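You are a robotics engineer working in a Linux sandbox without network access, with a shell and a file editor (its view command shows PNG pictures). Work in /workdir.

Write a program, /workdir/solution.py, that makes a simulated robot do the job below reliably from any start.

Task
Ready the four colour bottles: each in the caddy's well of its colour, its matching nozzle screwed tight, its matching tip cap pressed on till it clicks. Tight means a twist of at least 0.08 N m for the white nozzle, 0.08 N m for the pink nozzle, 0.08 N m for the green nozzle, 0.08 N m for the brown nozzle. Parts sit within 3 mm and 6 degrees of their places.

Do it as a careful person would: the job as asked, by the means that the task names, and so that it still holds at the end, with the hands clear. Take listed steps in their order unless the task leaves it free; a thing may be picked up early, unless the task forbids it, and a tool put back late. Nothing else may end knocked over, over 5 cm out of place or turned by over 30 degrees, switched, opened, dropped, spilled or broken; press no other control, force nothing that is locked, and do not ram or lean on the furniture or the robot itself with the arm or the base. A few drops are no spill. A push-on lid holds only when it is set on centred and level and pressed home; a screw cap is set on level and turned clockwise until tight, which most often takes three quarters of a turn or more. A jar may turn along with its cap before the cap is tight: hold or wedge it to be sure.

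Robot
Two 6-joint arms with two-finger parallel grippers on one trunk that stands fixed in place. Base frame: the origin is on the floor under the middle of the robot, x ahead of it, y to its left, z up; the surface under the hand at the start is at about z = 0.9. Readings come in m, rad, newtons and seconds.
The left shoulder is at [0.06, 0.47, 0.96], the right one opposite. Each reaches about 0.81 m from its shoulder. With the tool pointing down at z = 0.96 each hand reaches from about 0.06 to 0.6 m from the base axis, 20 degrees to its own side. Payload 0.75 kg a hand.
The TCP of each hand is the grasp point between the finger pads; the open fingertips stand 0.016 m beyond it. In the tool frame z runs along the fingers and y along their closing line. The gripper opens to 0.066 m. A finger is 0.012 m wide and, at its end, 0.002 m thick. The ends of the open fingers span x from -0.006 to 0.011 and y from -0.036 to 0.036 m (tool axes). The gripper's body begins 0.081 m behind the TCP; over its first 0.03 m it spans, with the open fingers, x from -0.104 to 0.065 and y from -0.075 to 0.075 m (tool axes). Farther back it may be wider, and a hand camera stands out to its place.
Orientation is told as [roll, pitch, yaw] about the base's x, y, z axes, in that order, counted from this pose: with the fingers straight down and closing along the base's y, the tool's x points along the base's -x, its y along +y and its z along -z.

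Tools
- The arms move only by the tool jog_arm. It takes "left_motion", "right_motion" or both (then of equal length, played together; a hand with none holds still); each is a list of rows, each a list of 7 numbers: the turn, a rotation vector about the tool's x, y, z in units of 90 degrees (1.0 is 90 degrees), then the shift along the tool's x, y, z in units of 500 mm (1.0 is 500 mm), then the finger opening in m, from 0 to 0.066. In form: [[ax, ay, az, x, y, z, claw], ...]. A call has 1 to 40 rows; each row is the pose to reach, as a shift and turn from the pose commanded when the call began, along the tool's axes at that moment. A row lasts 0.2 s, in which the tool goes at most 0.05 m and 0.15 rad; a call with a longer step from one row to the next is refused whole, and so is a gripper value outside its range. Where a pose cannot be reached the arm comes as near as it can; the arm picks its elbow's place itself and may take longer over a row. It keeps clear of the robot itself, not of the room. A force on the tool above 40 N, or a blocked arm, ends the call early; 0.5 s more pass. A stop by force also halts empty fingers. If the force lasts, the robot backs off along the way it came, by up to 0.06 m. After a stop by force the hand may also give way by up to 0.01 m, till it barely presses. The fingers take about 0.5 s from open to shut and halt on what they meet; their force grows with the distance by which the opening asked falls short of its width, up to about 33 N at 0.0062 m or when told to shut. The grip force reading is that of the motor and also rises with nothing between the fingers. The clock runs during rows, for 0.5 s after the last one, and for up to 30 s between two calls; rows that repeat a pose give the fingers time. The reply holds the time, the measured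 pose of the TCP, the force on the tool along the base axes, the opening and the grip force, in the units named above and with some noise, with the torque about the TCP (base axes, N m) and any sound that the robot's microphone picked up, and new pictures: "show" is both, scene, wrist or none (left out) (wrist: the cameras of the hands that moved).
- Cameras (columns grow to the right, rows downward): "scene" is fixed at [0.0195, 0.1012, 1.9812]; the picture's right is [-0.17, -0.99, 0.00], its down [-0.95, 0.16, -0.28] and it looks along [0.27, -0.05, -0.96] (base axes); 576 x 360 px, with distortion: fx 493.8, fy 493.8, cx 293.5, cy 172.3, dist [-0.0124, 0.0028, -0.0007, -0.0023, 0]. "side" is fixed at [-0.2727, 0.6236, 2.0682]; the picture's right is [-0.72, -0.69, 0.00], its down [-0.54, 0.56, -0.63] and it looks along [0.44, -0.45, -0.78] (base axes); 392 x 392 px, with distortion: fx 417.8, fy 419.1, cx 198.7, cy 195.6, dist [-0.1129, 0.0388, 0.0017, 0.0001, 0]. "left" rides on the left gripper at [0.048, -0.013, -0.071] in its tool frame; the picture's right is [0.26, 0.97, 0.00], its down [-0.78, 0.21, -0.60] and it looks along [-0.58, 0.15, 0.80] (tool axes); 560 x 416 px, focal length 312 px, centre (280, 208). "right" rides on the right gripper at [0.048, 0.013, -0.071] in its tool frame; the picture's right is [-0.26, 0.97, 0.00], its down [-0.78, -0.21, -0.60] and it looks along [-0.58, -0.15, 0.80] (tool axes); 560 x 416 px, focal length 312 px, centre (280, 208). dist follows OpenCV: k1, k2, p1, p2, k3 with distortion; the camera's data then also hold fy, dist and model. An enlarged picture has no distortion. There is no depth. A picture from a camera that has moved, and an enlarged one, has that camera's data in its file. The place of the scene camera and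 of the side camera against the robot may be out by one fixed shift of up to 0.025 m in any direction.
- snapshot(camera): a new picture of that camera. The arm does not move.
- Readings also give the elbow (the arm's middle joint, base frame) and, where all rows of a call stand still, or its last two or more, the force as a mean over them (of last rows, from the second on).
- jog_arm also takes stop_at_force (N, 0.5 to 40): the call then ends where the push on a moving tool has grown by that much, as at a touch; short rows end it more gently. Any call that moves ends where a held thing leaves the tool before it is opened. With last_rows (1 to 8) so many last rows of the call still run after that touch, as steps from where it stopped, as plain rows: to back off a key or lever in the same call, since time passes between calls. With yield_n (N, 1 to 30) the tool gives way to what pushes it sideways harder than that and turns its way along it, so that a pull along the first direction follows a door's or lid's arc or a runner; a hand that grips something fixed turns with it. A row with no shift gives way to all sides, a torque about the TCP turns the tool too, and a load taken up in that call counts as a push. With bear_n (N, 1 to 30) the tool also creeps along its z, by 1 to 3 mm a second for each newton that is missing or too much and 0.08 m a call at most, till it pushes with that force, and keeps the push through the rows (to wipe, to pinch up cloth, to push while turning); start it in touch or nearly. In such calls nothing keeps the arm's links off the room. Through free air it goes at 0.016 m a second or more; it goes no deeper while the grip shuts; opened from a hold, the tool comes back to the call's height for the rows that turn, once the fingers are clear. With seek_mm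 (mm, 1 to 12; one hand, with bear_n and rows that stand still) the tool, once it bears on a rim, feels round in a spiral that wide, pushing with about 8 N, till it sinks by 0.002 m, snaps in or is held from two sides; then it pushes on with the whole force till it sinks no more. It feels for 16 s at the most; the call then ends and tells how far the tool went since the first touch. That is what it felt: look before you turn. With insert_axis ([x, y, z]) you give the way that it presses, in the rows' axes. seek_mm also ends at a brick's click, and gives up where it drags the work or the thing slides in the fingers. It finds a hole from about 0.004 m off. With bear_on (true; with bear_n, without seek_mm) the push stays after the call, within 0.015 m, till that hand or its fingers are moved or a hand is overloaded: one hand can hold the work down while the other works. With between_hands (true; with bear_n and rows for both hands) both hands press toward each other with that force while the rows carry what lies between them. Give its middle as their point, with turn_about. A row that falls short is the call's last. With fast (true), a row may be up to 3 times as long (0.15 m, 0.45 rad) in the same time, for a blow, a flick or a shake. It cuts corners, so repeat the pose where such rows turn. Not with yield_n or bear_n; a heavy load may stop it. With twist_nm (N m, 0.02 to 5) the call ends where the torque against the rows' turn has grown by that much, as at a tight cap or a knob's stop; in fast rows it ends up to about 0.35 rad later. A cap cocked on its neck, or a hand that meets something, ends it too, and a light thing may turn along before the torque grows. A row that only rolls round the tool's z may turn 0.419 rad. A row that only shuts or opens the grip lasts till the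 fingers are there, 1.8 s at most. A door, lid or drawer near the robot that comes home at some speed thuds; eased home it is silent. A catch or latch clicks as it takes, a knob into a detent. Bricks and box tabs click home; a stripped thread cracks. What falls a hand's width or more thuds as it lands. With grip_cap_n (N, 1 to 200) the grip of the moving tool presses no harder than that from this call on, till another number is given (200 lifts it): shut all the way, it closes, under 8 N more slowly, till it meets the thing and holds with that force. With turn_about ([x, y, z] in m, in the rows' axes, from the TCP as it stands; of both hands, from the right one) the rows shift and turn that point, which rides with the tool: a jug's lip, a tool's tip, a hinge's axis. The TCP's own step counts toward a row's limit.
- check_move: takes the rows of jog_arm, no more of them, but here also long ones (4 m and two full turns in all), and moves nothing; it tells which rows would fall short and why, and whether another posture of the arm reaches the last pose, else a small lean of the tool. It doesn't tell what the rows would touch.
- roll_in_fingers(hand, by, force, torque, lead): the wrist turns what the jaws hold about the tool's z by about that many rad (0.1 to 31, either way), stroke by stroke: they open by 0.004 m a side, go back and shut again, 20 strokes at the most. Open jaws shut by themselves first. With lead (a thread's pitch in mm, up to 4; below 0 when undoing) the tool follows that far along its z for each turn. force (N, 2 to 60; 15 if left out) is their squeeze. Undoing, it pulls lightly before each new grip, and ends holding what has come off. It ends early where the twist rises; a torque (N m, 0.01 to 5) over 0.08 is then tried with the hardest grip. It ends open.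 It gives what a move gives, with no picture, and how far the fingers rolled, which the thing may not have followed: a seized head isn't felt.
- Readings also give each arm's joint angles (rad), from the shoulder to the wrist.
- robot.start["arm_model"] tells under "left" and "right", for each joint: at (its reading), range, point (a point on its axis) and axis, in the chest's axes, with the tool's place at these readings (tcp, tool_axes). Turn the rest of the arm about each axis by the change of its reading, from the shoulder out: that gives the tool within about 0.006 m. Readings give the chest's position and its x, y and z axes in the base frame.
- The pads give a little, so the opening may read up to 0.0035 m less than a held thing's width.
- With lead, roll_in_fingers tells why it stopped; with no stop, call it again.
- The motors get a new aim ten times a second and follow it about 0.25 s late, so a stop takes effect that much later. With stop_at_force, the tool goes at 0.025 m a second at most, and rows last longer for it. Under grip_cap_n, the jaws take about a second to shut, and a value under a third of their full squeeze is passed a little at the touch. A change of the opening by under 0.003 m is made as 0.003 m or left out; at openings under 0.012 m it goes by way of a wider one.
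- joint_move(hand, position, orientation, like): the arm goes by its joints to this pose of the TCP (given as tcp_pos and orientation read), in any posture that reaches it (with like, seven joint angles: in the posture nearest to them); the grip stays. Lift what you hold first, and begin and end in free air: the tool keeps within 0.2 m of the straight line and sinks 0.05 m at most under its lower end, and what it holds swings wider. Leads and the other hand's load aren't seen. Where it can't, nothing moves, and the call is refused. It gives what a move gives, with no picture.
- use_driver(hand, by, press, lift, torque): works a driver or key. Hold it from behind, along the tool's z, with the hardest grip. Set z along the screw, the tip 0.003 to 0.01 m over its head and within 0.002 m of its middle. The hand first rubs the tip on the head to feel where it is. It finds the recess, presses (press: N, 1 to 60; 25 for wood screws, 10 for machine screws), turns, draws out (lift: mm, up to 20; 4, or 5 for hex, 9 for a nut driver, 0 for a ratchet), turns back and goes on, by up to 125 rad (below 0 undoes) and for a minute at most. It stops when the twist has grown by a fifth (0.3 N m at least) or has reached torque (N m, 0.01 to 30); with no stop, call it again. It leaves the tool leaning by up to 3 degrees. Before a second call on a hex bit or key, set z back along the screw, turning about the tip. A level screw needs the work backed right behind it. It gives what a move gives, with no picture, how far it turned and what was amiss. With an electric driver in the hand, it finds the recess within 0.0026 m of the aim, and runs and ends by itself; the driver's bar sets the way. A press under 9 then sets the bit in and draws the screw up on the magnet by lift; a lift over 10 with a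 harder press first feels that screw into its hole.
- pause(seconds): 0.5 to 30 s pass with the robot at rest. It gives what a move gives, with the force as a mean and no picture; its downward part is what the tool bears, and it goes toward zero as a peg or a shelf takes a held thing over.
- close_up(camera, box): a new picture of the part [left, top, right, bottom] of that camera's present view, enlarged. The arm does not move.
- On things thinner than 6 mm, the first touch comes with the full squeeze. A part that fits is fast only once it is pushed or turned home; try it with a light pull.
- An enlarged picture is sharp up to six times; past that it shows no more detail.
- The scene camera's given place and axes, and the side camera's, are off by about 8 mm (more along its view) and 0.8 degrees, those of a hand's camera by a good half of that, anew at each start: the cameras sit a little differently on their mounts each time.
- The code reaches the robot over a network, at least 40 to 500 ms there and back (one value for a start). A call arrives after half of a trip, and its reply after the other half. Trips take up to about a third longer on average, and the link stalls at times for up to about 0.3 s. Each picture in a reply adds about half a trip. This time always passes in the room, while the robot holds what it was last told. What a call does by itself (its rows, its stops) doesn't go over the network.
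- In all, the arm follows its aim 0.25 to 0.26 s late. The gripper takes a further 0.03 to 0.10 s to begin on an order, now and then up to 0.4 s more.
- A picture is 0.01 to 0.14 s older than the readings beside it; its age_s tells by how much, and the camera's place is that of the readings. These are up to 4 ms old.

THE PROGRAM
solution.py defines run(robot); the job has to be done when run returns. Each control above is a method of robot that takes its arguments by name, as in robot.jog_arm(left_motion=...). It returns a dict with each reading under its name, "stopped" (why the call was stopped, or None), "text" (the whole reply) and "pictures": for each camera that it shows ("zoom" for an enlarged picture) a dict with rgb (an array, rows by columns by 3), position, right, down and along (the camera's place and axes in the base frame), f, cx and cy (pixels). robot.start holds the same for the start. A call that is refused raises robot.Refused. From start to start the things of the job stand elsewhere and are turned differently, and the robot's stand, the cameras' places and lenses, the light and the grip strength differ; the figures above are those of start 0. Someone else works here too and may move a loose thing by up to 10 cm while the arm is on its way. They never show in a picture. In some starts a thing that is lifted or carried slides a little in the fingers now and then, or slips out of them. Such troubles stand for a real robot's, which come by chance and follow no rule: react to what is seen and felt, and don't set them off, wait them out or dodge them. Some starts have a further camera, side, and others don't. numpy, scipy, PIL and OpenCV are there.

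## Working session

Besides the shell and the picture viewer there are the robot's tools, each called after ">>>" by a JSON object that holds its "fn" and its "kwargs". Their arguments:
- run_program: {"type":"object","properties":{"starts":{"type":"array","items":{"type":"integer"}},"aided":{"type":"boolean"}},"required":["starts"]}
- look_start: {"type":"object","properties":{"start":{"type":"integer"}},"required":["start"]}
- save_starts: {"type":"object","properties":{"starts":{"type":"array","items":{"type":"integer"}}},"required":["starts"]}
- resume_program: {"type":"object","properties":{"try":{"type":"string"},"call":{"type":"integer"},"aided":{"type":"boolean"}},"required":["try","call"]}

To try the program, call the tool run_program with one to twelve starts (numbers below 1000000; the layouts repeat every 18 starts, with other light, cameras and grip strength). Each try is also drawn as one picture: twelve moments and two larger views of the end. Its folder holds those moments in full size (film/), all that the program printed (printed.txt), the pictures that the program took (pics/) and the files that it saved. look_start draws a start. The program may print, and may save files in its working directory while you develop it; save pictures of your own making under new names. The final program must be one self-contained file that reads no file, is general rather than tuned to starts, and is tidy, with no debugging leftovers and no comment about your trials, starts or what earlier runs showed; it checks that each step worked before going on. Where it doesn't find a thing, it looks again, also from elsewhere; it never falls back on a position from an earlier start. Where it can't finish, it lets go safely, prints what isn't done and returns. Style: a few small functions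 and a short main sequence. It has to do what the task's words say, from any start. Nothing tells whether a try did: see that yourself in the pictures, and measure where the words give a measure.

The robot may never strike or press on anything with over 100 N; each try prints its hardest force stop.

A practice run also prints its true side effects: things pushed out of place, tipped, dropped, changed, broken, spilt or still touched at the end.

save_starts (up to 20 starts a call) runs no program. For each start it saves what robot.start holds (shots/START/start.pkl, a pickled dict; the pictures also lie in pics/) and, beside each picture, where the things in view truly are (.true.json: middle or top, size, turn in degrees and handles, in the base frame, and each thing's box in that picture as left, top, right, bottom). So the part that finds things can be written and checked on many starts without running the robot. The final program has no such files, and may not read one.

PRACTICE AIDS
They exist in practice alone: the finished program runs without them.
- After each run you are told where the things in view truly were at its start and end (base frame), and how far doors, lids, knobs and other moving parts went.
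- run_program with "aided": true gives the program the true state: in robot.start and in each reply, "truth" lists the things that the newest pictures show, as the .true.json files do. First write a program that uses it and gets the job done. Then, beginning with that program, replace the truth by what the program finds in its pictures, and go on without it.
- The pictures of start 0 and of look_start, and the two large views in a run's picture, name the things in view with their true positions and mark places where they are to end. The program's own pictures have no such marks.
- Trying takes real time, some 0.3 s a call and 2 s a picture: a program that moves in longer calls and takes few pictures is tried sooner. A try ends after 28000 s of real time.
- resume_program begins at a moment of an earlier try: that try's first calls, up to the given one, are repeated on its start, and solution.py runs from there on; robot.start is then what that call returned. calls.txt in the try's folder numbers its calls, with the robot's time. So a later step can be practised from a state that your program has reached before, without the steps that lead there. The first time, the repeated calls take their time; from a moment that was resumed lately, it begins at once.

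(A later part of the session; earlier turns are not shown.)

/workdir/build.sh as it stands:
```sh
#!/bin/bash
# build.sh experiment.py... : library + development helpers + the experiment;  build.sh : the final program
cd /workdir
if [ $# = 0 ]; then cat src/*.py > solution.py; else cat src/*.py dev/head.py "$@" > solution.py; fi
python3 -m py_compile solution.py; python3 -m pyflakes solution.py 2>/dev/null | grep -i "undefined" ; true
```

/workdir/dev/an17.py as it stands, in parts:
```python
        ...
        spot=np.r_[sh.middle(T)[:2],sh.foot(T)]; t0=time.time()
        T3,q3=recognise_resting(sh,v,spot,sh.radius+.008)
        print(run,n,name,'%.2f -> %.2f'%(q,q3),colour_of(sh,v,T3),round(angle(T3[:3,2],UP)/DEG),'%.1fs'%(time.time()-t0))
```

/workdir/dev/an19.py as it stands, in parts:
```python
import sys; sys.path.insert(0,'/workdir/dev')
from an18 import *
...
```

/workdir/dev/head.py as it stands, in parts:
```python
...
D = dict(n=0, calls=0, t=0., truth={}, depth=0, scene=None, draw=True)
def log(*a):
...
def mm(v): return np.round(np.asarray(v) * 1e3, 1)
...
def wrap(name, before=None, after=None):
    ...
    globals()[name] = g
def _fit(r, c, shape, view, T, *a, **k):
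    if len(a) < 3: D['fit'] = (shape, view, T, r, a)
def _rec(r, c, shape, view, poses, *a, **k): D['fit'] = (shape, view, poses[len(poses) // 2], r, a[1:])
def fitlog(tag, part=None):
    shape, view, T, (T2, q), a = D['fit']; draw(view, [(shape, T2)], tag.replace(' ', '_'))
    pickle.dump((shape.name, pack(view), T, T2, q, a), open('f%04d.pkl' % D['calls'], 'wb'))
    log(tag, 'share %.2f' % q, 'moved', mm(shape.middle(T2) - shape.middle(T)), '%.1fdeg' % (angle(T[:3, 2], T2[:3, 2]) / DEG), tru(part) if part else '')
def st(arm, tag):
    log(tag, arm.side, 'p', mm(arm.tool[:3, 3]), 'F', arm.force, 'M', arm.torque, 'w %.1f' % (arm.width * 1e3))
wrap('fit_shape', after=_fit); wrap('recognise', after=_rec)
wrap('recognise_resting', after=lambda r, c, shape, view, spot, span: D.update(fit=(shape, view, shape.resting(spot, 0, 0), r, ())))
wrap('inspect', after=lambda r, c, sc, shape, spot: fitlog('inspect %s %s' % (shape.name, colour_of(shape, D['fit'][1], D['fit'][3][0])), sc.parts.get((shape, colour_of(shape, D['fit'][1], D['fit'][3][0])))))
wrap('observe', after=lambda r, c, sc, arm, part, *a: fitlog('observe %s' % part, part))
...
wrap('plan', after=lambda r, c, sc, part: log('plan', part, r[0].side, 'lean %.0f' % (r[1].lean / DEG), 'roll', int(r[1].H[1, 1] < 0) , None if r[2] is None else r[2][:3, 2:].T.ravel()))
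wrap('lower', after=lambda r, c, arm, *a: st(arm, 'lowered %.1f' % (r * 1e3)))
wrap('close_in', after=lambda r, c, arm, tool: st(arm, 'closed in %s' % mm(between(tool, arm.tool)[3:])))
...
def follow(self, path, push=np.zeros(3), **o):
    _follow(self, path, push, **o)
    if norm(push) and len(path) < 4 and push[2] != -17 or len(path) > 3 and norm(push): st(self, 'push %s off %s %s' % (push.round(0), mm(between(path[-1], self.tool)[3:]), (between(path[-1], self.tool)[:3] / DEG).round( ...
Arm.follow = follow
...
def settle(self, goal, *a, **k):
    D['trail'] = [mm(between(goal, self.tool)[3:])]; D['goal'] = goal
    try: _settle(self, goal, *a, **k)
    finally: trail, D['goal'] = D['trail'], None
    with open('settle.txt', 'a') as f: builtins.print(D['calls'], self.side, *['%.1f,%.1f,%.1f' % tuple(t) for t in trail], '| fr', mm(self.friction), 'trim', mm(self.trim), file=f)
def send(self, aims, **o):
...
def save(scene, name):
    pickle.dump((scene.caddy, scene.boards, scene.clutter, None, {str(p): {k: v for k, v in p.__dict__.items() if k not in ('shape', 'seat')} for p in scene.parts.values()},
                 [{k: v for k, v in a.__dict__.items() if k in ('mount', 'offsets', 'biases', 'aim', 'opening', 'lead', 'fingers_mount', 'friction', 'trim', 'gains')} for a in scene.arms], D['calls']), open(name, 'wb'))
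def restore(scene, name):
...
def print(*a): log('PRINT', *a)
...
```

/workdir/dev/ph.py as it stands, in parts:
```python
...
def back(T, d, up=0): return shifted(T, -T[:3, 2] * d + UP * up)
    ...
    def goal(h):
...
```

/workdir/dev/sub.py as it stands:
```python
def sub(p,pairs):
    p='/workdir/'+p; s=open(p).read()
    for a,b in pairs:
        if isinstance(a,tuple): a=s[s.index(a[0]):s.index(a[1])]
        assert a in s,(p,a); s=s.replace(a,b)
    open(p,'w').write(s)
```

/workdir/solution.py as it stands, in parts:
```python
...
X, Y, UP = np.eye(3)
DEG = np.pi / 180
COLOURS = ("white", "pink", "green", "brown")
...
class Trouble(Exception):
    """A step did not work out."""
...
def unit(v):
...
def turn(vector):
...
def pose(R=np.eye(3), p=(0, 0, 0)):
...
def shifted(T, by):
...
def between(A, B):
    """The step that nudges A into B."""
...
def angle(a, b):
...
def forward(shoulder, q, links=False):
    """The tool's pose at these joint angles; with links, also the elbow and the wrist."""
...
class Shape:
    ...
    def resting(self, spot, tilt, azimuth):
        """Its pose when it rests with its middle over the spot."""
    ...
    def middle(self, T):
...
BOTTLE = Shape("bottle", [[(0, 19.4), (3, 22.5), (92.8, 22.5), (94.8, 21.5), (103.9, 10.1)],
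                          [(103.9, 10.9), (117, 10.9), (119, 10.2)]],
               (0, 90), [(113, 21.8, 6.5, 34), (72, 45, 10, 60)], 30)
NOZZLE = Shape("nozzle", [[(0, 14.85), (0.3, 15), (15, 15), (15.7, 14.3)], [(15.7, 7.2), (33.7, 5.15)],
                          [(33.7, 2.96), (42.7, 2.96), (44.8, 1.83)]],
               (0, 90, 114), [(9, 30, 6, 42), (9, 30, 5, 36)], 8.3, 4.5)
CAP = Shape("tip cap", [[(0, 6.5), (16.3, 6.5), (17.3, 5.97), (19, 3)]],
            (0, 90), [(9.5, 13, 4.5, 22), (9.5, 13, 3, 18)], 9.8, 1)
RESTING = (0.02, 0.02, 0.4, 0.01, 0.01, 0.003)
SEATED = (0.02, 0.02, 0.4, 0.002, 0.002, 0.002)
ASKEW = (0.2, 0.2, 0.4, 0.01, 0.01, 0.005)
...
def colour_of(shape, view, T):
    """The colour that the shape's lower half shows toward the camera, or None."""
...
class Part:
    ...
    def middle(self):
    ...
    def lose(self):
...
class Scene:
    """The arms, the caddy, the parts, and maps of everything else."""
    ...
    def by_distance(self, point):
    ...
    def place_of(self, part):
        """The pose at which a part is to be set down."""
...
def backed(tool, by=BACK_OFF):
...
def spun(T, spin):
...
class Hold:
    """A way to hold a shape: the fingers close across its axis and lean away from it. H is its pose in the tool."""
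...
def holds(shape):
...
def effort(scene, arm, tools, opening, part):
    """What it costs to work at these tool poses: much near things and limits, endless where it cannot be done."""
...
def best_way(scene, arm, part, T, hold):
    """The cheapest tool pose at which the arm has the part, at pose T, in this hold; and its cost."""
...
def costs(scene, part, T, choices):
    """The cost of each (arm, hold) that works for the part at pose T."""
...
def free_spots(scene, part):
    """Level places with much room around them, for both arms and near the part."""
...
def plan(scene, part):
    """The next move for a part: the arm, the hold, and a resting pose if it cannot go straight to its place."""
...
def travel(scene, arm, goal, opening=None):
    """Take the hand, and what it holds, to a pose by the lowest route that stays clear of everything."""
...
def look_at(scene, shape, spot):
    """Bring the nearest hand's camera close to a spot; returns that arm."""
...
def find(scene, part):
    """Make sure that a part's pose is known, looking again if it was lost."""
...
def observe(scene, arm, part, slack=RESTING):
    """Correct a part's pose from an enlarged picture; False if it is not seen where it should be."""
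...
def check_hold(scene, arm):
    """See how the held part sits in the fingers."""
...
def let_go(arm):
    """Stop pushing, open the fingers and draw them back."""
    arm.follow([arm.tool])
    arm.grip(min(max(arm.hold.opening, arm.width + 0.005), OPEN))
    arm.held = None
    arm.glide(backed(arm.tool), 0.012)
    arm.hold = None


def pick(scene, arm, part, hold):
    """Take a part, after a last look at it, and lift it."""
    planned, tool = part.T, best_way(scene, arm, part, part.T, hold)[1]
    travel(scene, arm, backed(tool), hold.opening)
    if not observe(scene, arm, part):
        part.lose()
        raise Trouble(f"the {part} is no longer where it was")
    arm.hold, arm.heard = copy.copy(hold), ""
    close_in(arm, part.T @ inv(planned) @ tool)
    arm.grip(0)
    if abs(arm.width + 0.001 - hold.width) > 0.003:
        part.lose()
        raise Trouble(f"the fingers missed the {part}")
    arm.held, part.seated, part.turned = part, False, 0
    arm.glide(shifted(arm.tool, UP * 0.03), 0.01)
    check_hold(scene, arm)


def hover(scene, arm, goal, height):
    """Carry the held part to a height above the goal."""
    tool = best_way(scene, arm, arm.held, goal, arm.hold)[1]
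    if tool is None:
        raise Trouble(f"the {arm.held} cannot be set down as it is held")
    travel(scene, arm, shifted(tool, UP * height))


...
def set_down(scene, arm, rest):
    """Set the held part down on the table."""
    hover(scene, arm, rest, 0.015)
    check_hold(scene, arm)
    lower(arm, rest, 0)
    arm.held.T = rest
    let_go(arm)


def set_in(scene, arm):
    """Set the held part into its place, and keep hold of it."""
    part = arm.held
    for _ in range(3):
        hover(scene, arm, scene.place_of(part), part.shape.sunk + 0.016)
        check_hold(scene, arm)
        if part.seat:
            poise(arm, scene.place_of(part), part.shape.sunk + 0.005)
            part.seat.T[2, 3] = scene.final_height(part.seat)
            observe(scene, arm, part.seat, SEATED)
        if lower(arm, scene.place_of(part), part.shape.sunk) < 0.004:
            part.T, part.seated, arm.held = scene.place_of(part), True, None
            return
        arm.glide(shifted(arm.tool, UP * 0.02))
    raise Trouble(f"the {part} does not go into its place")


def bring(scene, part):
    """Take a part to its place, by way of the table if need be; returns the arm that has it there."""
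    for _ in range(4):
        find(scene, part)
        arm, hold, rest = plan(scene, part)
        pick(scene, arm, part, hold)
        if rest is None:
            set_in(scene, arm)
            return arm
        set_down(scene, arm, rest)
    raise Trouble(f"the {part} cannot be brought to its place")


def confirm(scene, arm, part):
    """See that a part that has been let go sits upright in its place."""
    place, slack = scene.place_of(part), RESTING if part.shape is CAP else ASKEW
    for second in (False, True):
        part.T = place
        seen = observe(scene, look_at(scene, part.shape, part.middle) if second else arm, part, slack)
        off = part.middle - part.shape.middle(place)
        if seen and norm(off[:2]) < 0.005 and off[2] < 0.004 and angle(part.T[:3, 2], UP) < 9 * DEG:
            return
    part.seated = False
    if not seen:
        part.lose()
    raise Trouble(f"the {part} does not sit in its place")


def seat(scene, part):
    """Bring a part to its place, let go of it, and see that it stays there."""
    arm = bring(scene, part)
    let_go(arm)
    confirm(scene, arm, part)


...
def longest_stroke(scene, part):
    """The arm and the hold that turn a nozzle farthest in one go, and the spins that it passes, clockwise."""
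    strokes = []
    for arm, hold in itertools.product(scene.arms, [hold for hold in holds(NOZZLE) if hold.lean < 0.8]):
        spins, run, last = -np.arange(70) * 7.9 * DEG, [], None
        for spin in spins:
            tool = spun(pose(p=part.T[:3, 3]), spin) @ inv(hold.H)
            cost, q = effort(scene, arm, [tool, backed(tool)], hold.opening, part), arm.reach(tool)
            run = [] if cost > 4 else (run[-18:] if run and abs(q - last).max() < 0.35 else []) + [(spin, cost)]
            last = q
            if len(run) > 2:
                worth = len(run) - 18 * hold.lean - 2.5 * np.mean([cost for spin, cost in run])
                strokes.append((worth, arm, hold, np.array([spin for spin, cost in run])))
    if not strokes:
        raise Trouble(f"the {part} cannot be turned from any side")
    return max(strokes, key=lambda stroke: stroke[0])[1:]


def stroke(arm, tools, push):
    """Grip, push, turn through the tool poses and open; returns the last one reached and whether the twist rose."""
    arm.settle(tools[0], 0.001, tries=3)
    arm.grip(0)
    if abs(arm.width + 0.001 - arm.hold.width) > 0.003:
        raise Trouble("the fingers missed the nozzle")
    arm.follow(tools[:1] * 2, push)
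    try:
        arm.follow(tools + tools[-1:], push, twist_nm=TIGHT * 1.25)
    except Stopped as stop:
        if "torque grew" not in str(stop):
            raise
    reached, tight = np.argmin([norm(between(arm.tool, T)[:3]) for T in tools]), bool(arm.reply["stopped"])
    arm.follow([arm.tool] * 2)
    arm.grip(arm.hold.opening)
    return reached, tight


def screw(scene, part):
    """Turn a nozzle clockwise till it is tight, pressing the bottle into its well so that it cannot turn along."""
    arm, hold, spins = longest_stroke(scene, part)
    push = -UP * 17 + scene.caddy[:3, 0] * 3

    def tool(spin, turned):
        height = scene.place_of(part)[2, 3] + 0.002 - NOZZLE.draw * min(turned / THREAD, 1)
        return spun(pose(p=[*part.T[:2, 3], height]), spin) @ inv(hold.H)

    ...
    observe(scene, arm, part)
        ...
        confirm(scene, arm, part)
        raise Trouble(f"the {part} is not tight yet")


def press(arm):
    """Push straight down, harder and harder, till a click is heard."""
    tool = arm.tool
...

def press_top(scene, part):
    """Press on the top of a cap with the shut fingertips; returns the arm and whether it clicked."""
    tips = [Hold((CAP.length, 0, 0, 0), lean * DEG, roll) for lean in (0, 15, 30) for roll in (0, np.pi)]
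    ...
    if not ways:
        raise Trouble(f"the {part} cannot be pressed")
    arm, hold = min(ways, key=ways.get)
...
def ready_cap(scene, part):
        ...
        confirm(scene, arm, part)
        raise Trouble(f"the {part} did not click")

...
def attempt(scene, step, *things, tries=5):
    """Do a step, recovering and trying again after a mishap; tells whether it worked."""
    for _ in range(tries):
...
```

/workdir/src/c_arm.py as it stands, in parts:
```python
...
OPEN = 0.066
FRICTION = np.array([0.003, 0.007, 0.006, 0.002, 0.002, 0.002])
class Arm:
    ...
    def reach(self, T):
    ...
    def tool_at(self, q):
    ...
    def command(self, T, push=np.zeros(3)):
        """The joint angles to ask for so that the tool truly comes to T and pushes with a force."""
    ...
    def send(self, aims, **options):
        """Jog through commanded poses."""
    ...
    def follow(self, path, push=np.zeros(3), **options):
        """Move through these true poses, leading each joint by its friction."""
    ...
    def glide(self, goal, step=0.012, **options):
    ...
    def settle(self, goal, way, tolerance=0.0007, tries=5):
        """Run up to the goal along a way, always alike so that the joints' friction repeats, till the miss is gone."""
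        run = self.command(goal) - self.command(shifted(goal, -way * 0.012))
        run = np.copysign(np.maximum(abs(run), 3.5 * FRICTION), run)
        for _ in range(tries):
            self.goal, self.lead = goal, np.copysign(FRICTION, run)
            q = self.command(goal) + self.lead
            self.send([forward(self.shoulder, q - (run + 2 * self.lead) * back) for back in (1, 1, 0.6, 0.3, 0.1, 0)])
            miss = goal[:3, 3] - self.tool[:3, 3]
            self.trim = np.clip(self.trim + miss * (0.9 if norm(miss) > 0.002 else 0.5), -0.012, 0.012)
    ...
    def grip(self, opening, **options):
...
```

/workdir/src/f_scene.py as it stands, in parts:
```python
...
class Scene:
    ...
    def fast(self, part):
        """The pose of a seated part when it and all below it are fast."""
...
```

```bash
cd /workdir; cat > src/h_job.py <<'EOF'


# ---------------------------------------------------------------- moving a part

FEELING = np.array([(0, 0), (2, 0), (-2, 0), (0, 0), (0, 2), (0, -2), (4, 0), (-4, 0)]) / 1000


def close_in(arm, tool):
    """Move straight along the fingers to a pose, having settled short of it."""
    way = unit(tool[:3, 2] - UP / 2)
    arm.settle(backed(tool, 0.03), way, 0.003, 2)
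    arm.settle(backed(tool, 0.013), way, 0.001, 3)
    arm.glide(tool, 0.004)


def let_go(arm):
    """Stop pushing, open the fingers and draw them back."""
    arm.follow([arm.tool])
    arm.grip(min(max(arm.hold.opening, arm.width + 0.005), OPEN))
    arm.held = None
    arm.glide(backed(arm.tool))
    arm.hold = None


def pick(scene, arm, part, hold):
    """Take a part, after a last look at it, and lift it."""
    planned, tool = part.T, best_way(scene, arm, part, part.T, hold)[1]
    travel(scene, arm, backed(tool), hold.opening)
    if not observe(scene, arm, part):
        part.lose()
        raise Trouble(f"the {part} is no longer where it was")
    arm.hold, arm.heard = copy.copy(hold), ""
    close_in(arm, part.T @ inv(planned) @ tool)
    arm.grip(0)
    if abs(arm.width + 0.001 - hold.width) > 0.003:
        part.lose()
        raise Trouble(f"the fingers missed the {part}")
    arm.held, part.seated, part.turned = part, False, 0
    arm.glide(shifted(arm.tool, UP * 0.03), 0.01)
    check_hold(scene, arm)


def hover(scene, arm, goal, height):
    """Carry the held part to a height above the goal, and see how it then sits in the fingers."""
    for _ in range(2):
        tool = best_way(scene, arm, arm.held, goal, arm.hold)[1]
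        if tool is None:
            raise Trouble(f"the {arm.held} cannot be set down as it is held")
        travel(scene, arm, shifted(tool, UP * height))
        check_hold(scene, arm)
        if angle(arm.held.T[:3, 2], goal[:3, 2]) < 7 * DEG:
            return


def poise(arm, goal, height, *settling):
    """Bring the held part to rest at a height above the goal; returns the tool pose that has it at the goal."""
    R = turn(np.cross((arm.goal @ arm.hold.H)[:3, 2], goal[:3, 2])) @ arm.goal[:3, :3]
    tool = pose(R, goal[:3, 3] - R @ arm.hold.H[:3, 3])
    arm.settle(shifted(tool, UP * height), -UP, *settling)
    arm.held.T = arm.tool @ arm.hold.H
    return tool


def lower(arm, goal, sunk):
    """Lower the held part to the goal, with no push till it is past the rim; returns how far above it it stays."""
    tool = poise(arm, goal, sunk + 0.004)
    arm.glide(shifted(tool, UP * max(sunk - 0.009, 0)), 0.003)
    if arm.tool[2, 3] < arm.goal[2, 3] + 0.0055:
        for force in (0, 4, 8):
            if arm.tool[2, 3] > tool[2, 3] + 0.0012:
                arm.glide(shifted(tool, -UP * 0.001), 0.004, push=-UP * force)
    arm.held.T = arm.tool @ arm.hold.H
    return arm.held.T[2, 3] - goal[2, 3]


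def set_down(scene, arm, rest):
    """Set the held part down on the table."""
    hover(scene, arm, rest, 0.02)
    poise(arm, rest, 0.012, 0.003)
    lower(arm, rest, 0)
    arm.held.T = rest
    let_go(arm)


def set_in(scene, arm):
    """Set the held part into its place and keep hold of it; if it meets a rim, try a little to each side."""
    part, sunk = arm.held, arm.held.shape.sunk
    guess = part.seat and scene.fast(part.seat)
    for farther, aside in FEELING:
        hover(scene, arm, scene.place_of(part), sunk + 0.018)
        poise(arm, scene.place_of(part), sunk + 0.011, 0.003)
        if part.seat:
            part.seat.T = guess
            observe(scene, arm, part.seat, SEATED)
        sight = unit((part.middle - (arm.tool @ arm.mount)[:3, 3]) * [1, 1, 0])
        if lower(arm, shifted(scene.place_of(part), farther * sight + aside * np.cross(UP, sight)), sunk) < 0.004:
            part.T, part.seated = scene.place_of(part), True
            return
        arm.glide(shifted(arm.tool, UP * 0.015))
    raise Trouble(f"the {part} does not go into its place")


def bring(scene, part):
    """Take a part to its place, by way of the table if need be; returns the arm that has it there."""
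    for _ in range(4):
        find(scene, part)
        arm, hold, rest = plan(scene, part)
        pick(scene, arm, part, hold)
        if rest is None:
            set_in(scene, arm)
            return arm
        set_down(scene, arm, rest)
    raise Trouble(f"the {part} cannot be brought to its place")


def sits(scene, arm, part):
    """Whether a part is seen upright in its place; None if it is not seen at all."""
    place = part.T = scene.place_of(part)
    if not observe(scene, arm, part, RESTING if part.shape is CAP else ASKEW):
        return None
    off, upright = part.middle - part.shape.middle(place), angle(part.T[:3, 2], UP) < 9 * DEG
    return part.turned > 90 * DEG or bool(norm(off[:2]) < 0.005 and -0.008 < off[2] < 0.004 and upright)


def confirm(scene, arm, part):
    """See, if need be also from above, that a part that has been let go sits in its place."""
    verdict = sits(scene, arm, part) or sits(scene, look_at(scene, part.shape, part.middle), part)
    if verdict is None:
        part.lose()
    if not verdict:
        part.seated = False
        raise Trouble(f"the {part} does not sit in its place")


def seat(scene, part):
    """Bring a part to its place, let go of it, and see that it stays there."""
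    arm = bring(scene, part)
    let_go(arm)
    confirm(scene, arm, part)


# ---------------------------------------------------------------- screwing and pressing

THREAD, TIGHT = 540 * DEG, 0.08


def longest_stroke(scene, part):
    """The arm and the hold that turn a nozzle farthest in one go, and the spins that it passes, clockwise."""
    strokes = []
    for arm, hold in itertools.product(scene.arms, [hold for hold in holds(NOZZLE) if hold.lean < 0.8]):
        spins, run, last = -np.arange(70) * 7.9 * DEG, [], None
        for spin in spins:
            tool = spun(scene.fast(part), spin) @ inv(hold.H)
            cost, q = effort(scene, arm, [tool, backed(tool)], hold.opening, part), arm.reach(tool)
            run = [] if cost > 4 else (run[-18:] if run and abs(q - last).max() < 0.35 else []) + [(spin, cost)]
            last = q
            if len(run) > 2:
                worth = len(run) - 18 * hold.lean - 2.5 * np.mean([cost for spin, cost in run])
                strokes.append((worth, arm, hold, np.array([spin for spin, cost in run])))
    if not strokes:
        raise Trouble(f"the {part} cannot be turned from any side")
    return max(strokes, key=lambda stroke: stroke[0])[1:]


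def stroke(arm, tools, push):
    """Grip, push, turn through the tool poses and open; returns the last one reached and whether the twist rose."""
    miss = tools[0][:3, 3] - arm.tool[:3, 3]
    if norm(miss) > 0.002:
        arm.follow([shifted(tools[0], miss)])
    arm.grip(0)
    if abs(arm.width + 0.001 - arm.hold.width) > 0.003:
        raise Trouble("the fingers missed the nozzle")
    arm.follow(tools[:1] * 2, push)
    try:
        arm.follow(tools + tools[-1:], push, twist_nm=TIGHT * 1.25)
    except Stopped as stop:
        if "torque grew" not in str(stop):
            raise
    reached, tight = np.argmin([norm(between(arm.tool, T)[:3]) for T in tools]), bool(arm.reply["stopped"])
    arm.follow([arm.tool] * 2)
    arm.grip(arm.hold.opening)
    return reached, tight


def screw(scene, part):
    """Turn a nozzle clockwise till it is tight, pressing the bottle into its well so that it cannot turn along."""
    arm, hold, spins = longest_stroke(scene, part)

    def tool(spin, turned):
        rise = 0.002 + NOZZLE.draw * max(1 - turned / THREAD, 0)
        return spun(shifted(scene.fast(part), UP * rise), spin) @ inv(hold.H)

    travel(scene, arm, backed(tool(spins[0], part.turned)), hold.opening)
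    observe(scene, arm, part)
    arm.hold, limit, stops = hold, max(part.turned, THREAD) + 450 * DEG, 0
    close_in(arm, tool(spins[0], part.turned))
    while stops < (2 if part.turned > 0.9 * THREAD else 4) and part.turned < limit:
        push = (scene.caddy[:3, 0] / 5 - UP) * np.interp(part.turned / THREAD, (0.6, 1, 1.6), (15, 19, 25))
        reached, tight = stroke(arm, [tool(spin, part.turned + spins[0] - spin) for spin in spins], push)
        part.turned, stops = part.turned + spins[0] - spins[reached], (stops * (reached < 4) + 1) * tight
        arm.follow([tool(spin, part.turned) for spin in spins[reached::-1]])
    let_go(arm)
    part.T = scene.fast(part)
    drawn = observe(scene, arm, part) and part.T[2, 3] < scene.fast(part)[2, 3] + NOZZLE.draw / 2
    if stops < 2 or not (drawn or part.turned > 0.9 * THREAD):
        raise Trouble(f"the {part} is not tight yet")


def press(arm):
    """Push straight down, harder and harder, till a click is heard."""
    tool = arm.tool
    for force in (8, 14, 19, 24, 29):
        if "snap" not in arm.heard and arm.tool[2, 3] > tool[2, 3] - 0.006:
            arm.follow([tool] * 3, -UP * force)
    arm.follow([arm.tool] * 2)
    return "snap" in arm.heard


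def press_top(scene, part):
    """Press on the top of a cap with the shut fingertips; returns the arm and whether it clicked."""
    tips = [Hold((CAP.length, 0, 0, 0), lean * DEG, roll) for lean in (0, 15, 30) for roll in (0, np.pi)]
    ways = costs(scene, part, scene.fast(part), itertools.product(scene.arms, tips))
    if not ways:
        raise Trouble(f"the {part} cannot be pressed")
    arm, hold = min(ways, key=ways.get)
    tool, before = best_way(scene, arm, part, scene.fast(part), hold)[1], CAP.middle(scene.fast(part))
    travel(scene, arm, backed(tool), 0.03)
    observe(scene, arm, part)
    arm.grip(0)
    arm.hold, arm.heard = hold, ""
    close_in(arm, shifted(tool, part.middle - before + UP * 0.002))
    arm.glide(shifted(arm.goal, -UP * 0.003))
    clicked = press(arm)
    arm.glide(backed(arm.tool))
    arm.grip(0.03)
    arm.hold = None
    return arm, clicked


# ---------------------------------------------------------------- the job

def ready_nozzle(scene, part):
    if part.seated:
        confirm(scene, scene.by_distance(part.middle)[0], part)
    else:
        seat(scene, part)
    screw(scene, part)


def ready_cap(scene, part):
    if not part.seated:
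        arm = bring(scene, part)
        clicked = press(arm)
        part.seated = clicked or bool(sits(scene, arm, part))
        if not part.seated:
            raise Trouble(f"the {part} is not on the nozzle's tip")
        let_go(arm)
        if clicked:
            return
    arm, clicked = press_top(scene, part)
    if not clicked:
        confirm(scene, arm, part)
        raise Trouble(f"the {part} did not click")


def put_aside(scene, arm):
    """Set the held part down on a free spot, in whatever way suits the hold."""
    part = arm.held
    arm.glide(shifted(arm.tool, UP * 0.03))
    check_hold(scene, arm)
    rests = [part.shape.resting(spot, tilt, azimuth * DEG) for spot in free_spots(scene, part)
             for tilt in part.shape.tilts[:2] for azimuth in range(0, 360, 45 if tilt else 360)]
    if not rests:
        raise Trouble(f"there is no room for the {part}")
    set_down(scene, arm, min(rests, key=lambda T: best_way(scene, arm, part, T, arm.hold)[0] + 3 * angle(T[:3, 2], UP)))


def recover(scene):
    """After a mishap: put down what is still held, note what was dropped, and free the hands."""
    for arm in scene.arms:
        part = arm.held
        if part and not part.seated:
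            try:
                arm.grip(0)
                if arm.gripping:
                    put_aside(scene, arm)
            except Trouble as trouble:
                print(trouble)
            part.lose()
        if arm.hold:
            let_go(arm)


def attempt(scene, step, *things, tries=7):
    """Do a step, recovering and trying again after a mishap; tells whether it worked."""
    for _ in range(tries):
        try:
            recover(scene)
            step(scene, *things)
            return True
        except (Trouble, scene.refusal) as trouble:
            print(trouble)
            if "force" in str(trouble):
                scene.bumps += [arm.tool for arm in scene.arms]
    return False


def park(scene):
    for arm in scene.arms:
        travel(scene, arm, arm.home, OPEN)
EOF
cat > src/z_main.py <<'EOF'


def run(robot):
    scene = Scene(robot)
    if attempt(scene, calibrate, tries=2) and attempt(scene, take_stock, tries=2):
        for shape, step in ((BOTTLE, seat), (NOZZLE, ready_nozzle), (CAP, ready_cap)):
            for part in (scene.parts[shape, colour] for colour in COLOURS[::-1]):
                if part.seat is None or part.seat.done or part.seat.turned > THREAD:
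                    part.done = attempt(scene, step, part)
    attempt(scene, park)
    undone = [str(part) for part in scene.parts.values() if not part.done]
    print("Not done: " + ", ".join(undone) if undone else "All four bottles are ready.")
EOF
cat > /tmp/ed.py <<'EOF'
import sys; sys.path.insert(0,'/workdir/dev')
from sub import sub
sub('src/c_arm.py',[
('''        run = self.command(goal) - self.command(shifted(goal, -way * 0.012))
        run = np.copysign(np.maximum(abs(run), 3.5 * FRICTION), run)
        for _ in range(tries):
            self.goal, self.lead = goal, np.copysign(FRICTION, run)
            q = self.command(goal) + self.lead
            self.send([forward(self.shoulder, q - (run + 2 * self.lead) * back) for back in (1, 1, 0.6, 0.3, 0.1, 0)])
''','''        for length in (0.012, 0.018, 0.024, 0.03):
            run = self.command(goal) - self.command(shifted(goal, -way * length))
            run = np.copysign(np.maximum(abs(run), 3 * FRICTION) + 2 * FRICTION, run)
            if self.tool_at(self.reach(goal) - run)[2, 3] > goal[2, 3] + 0.008:
                break
        for _ in range(tries):
            self.goal, self.lead = goal, np.copysign(FRICTION, run)
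            q = self.command(goal) + self.lead
            self.send([forward(self.shoulder, q - run * back) for back in (1, 1, 0.6, 0.3, 0.1, 0)])
'''),
])
sub('dev/head.py',[
("lambda r, c, sc, shape, spot: fitlog('inspect %s %s' % (shape.name, colour_of(shape, D['fit'][1], D['fit'][3][0])), sc.parts.get((shape, colour_of(shape, D['fit'][1], D['fit'][3][0])))))",
 "lambda r, c, sc, p, spot: fitlog('inspect %s %s' % (p.shape.name, colour_of(p.shape, D['fit'][1], D['fit'][3][0])), sc.parts.get((p.shape, colour_of(p.shape, D['fit'][1], D['fit'][3][0])))))"),
(("def _fit(","def fitlog"),'''def _fit(r, c, shape, view, T, *a, **k): D['fit'] = (shape, view, T, r, a)
def _rec(r, c, shape, view, poses, *a, **k):
    if len(a) > 1 and r[1] > c[3][1] + .05: D['fit'] = c[:3] + (r, c[4]); log('(searched)')
def _ask(r, c, shape, view, fit):
    D['fit'] = c[:3] + (r, c[4])
    if r is not fit: log('(askew %.2f)' % fit[1])
'''),
("wrap('fit_shape', after=_fit); wrap('recognise', after=_rec)","wrap('fit_near', after=_fit); wrap('recognise', lambda *a, **k: D.get('fit'), _rec); wrap('fit_askew', lambda *a: D['fit'], _ask)"),
("    if norm(push) and len(path) < 4 and push[2] != -17 or len(path) > 3 and norm(push): st(","    if norm(push) and (len(path) > 2 or not push[0] and not push[1]): st("),
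("""'| fr', mm(self.friction), 'trim'""","""'| trim'"""),
("D['trail'] = [mm(between(goal, self.tool)[3:])]; D['goal'] = goal","D['trail'] = []; D['goal'] = goal"),
("'fingers_mount', 'friction', 'trim'","'fingers_mount', 'goal', 'trim'"),
("lambda r, c, arm, *a: st(arm, 'lowered %.1f' % (r * 1e3))","lambda r, c, arm, *a: st(arm, 'lowered %.1f off %s' % (r * 1e3, mm(between(arm.goal, arm.tool)[3:])))"),
])
EOF
python3 /tmp/ed.py; ./build.sh; python3 -m pyflakes solution.py; awk 'length>120{print FILENAME": "FNR}' solution.py; sed -i 's/T3,q3=recognise_resting(sh,v,spot,sh.radius+.008)/c=f.split("_")[-1][:-4]; (sh is not BOTTLE) and v.expect(c if c!="None" else "white"); T3,q3=fit_askew(sh,v,recognise_resting(sh,v,spot,sh.radius+.008))/' dev/an17.py; python3 dev/an17.py 038_start9 038_start13 035_start8
```

```text
solution.py: 890
038_start9 0084 bottle 0.38 -> 0.35 None 90 0.3s
038_start9 0087 bottle 0.90 -> 0.85 brown 0 0.3s
038_start9 0089 bottle 0.96 -> 0.96 green 0 0.3s
038_start9 0091 bottle 0.96 -> 0.96 pink 0 0.3s
038_start9 0093 bottle 0.96 -> 0.95 white 0 0.3s
038_start9 0097 nozzle 0.91 -> 0.89 brown 0 0.6s
038_start9 0099 nozzle 0.87 -> 0.87 green 114 0.7s
038_start9 0101 nozzle 0.92 -> 0.89 pink 90 0.6s
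038_start9 0103 nozzle 0.96 -> 0.92 white 0 0.6s
038_start9 0105 tip cap 0.93 -> 0.89 brown 90 0.5s
038_start9 0107 tip cap 0.91 -> 0.92 green 90 0.5s
038_start9 0109 tip cap 0.98 -> 0.97 pink 90 0.5s
038_start9 0111 tip cap 1.00 -> 1.00 white 90 0.5s
038_start9 0220 nozzle 0.21 -> 0.18 None 114 0.6s
038_start9 0256 nozzle 0.95 -> 0.95 brown 0 0.5s
038_start9 0363 nozzle 0.93 -> 0.93 green 114 0.5s
038_start9 0941 tip cap 1.00 -> 1.00 white 90 0.4s
038_start13 0086 bottle 0.41 -> 0.30 None 90 0.3s
038_start13 0089 bottle 0.89 -> 0.78 brown 0 0.4s
038_start13 0091 bottle 0.96 -> 0.96 green 0 0.4s
038_start13 0093 bottle 0.98 -> 0.96 pink 0 0.4s
038_start13 0095 bottle 0.89 -> 0.91 white 0 0.3s
038_start13 0098 nozzle 0.96 -> 0.93 brown 0 0.7s
038_start13 0100 nozzle 0.90 -> 0.96 green 90 0.6s
038_start13 0102 nozzle 0.70 -> 0.70 pink 89 0.7s
038_start13 0104 nozzle 0.42 -> 0.24 pink 90 0.7s
038_start13 0106 nozzle 0.74 -> 0.74 pink 90 0.6s
038_start13 0108 nozzle 0.97 -> 0.97 white 90 0.6s
038_start13 0110 tip cap 0.86 -> 0.99 brown 88 0.5s
038_start13 0112 tip cap 0.99 -> 0.99 green 90 0.5s
038_start13 0114 tip cap 1.00 -> 0.99 pink 90 0.5s
038_start13 0116 tip cap 1.00 -> 1.00 white 90 0.5s
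038_start13 0255 nozzle 0.48 -> 0.30 brown 90 0.7s
038_start13 0289 nozzle 0.85 -> 0.82 brown 114 0.7s
038_start13 0293 nozzle 0.87 -> 0.83 brown 114 0.7s
038_start13 0297 nozzle 0.89 -> 0.84 brown 114 0.7s
038_start13 0302 nozzle 0.87 -> 0.85 brown 114 0.6s
038_start13 0572 nozzle 0.87 -> 0.76 pink 114 0.6s
038_start13 0605 nozzle 0.64 -> 0.94 pink 114 0.6s
038_start13 0639 nozzle 0.90 -> 0.84 pink 114 0.6s
038_start13 0668 nozzle 0.73 -> 0.80 pink 114 0.7s
038_start13 0702 nozzle 0.89 -> 0.96 pink 113 0.7s
038_start13 0804 nozzle 0.99 -> 0.93 pink 0 0.8s
038_start13 1071 tip cap 0.92 -> 0.91 brown 90 0.5s
038_start13 1238 tip cap 1.00 -> 1.00 pink 90 0.5s
035_start8 0084 bottle 0.46 -> 0.39 None 90 0.4s
035_start8 0087 bottle 0.87 -> 0.81 brown 1 0.4s
035_start8 0089 bottle 0.96 -> 0.95 green 1 0.3s
035_start8 0091 bottle 0.95 -> 0.96 pink 1 0.3s
035_start8 0093 bottle 0.95 -> 0.90 white 1 0.3s
035_start8 0096 nozzle 0.92 -> 0.92 brown 0 0.6s
035_start8 0098 nozzle 0.92 -> 0.87 green 90 0.5s
035_start8 0100 nozzle 0.85 -> 0.78 pink 114 0.7s
035_start8 0102 nozzle 0.93 -> 0.94 white 0 0.6s
035_start8 0104 tip cap 0.99 -> 1.00 brown 90 0.5s
035_start8 0106 tip cap 1.00 -> 1.00 green 90 0.5s
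035_start8 0108 tip cap 0.94 -> 0.93 pink 90 0.5s
035_start8 0110 tip cap 1.00 -> 1.00 white 90 0.5s
035_start8 0181 bottle 0.95 -> 0.95 pink 0 0.4s
035_start8 0575 nozzle 0.83 -> 0.78 white 0 0.7s
python3.13: No module named pyflakes
```

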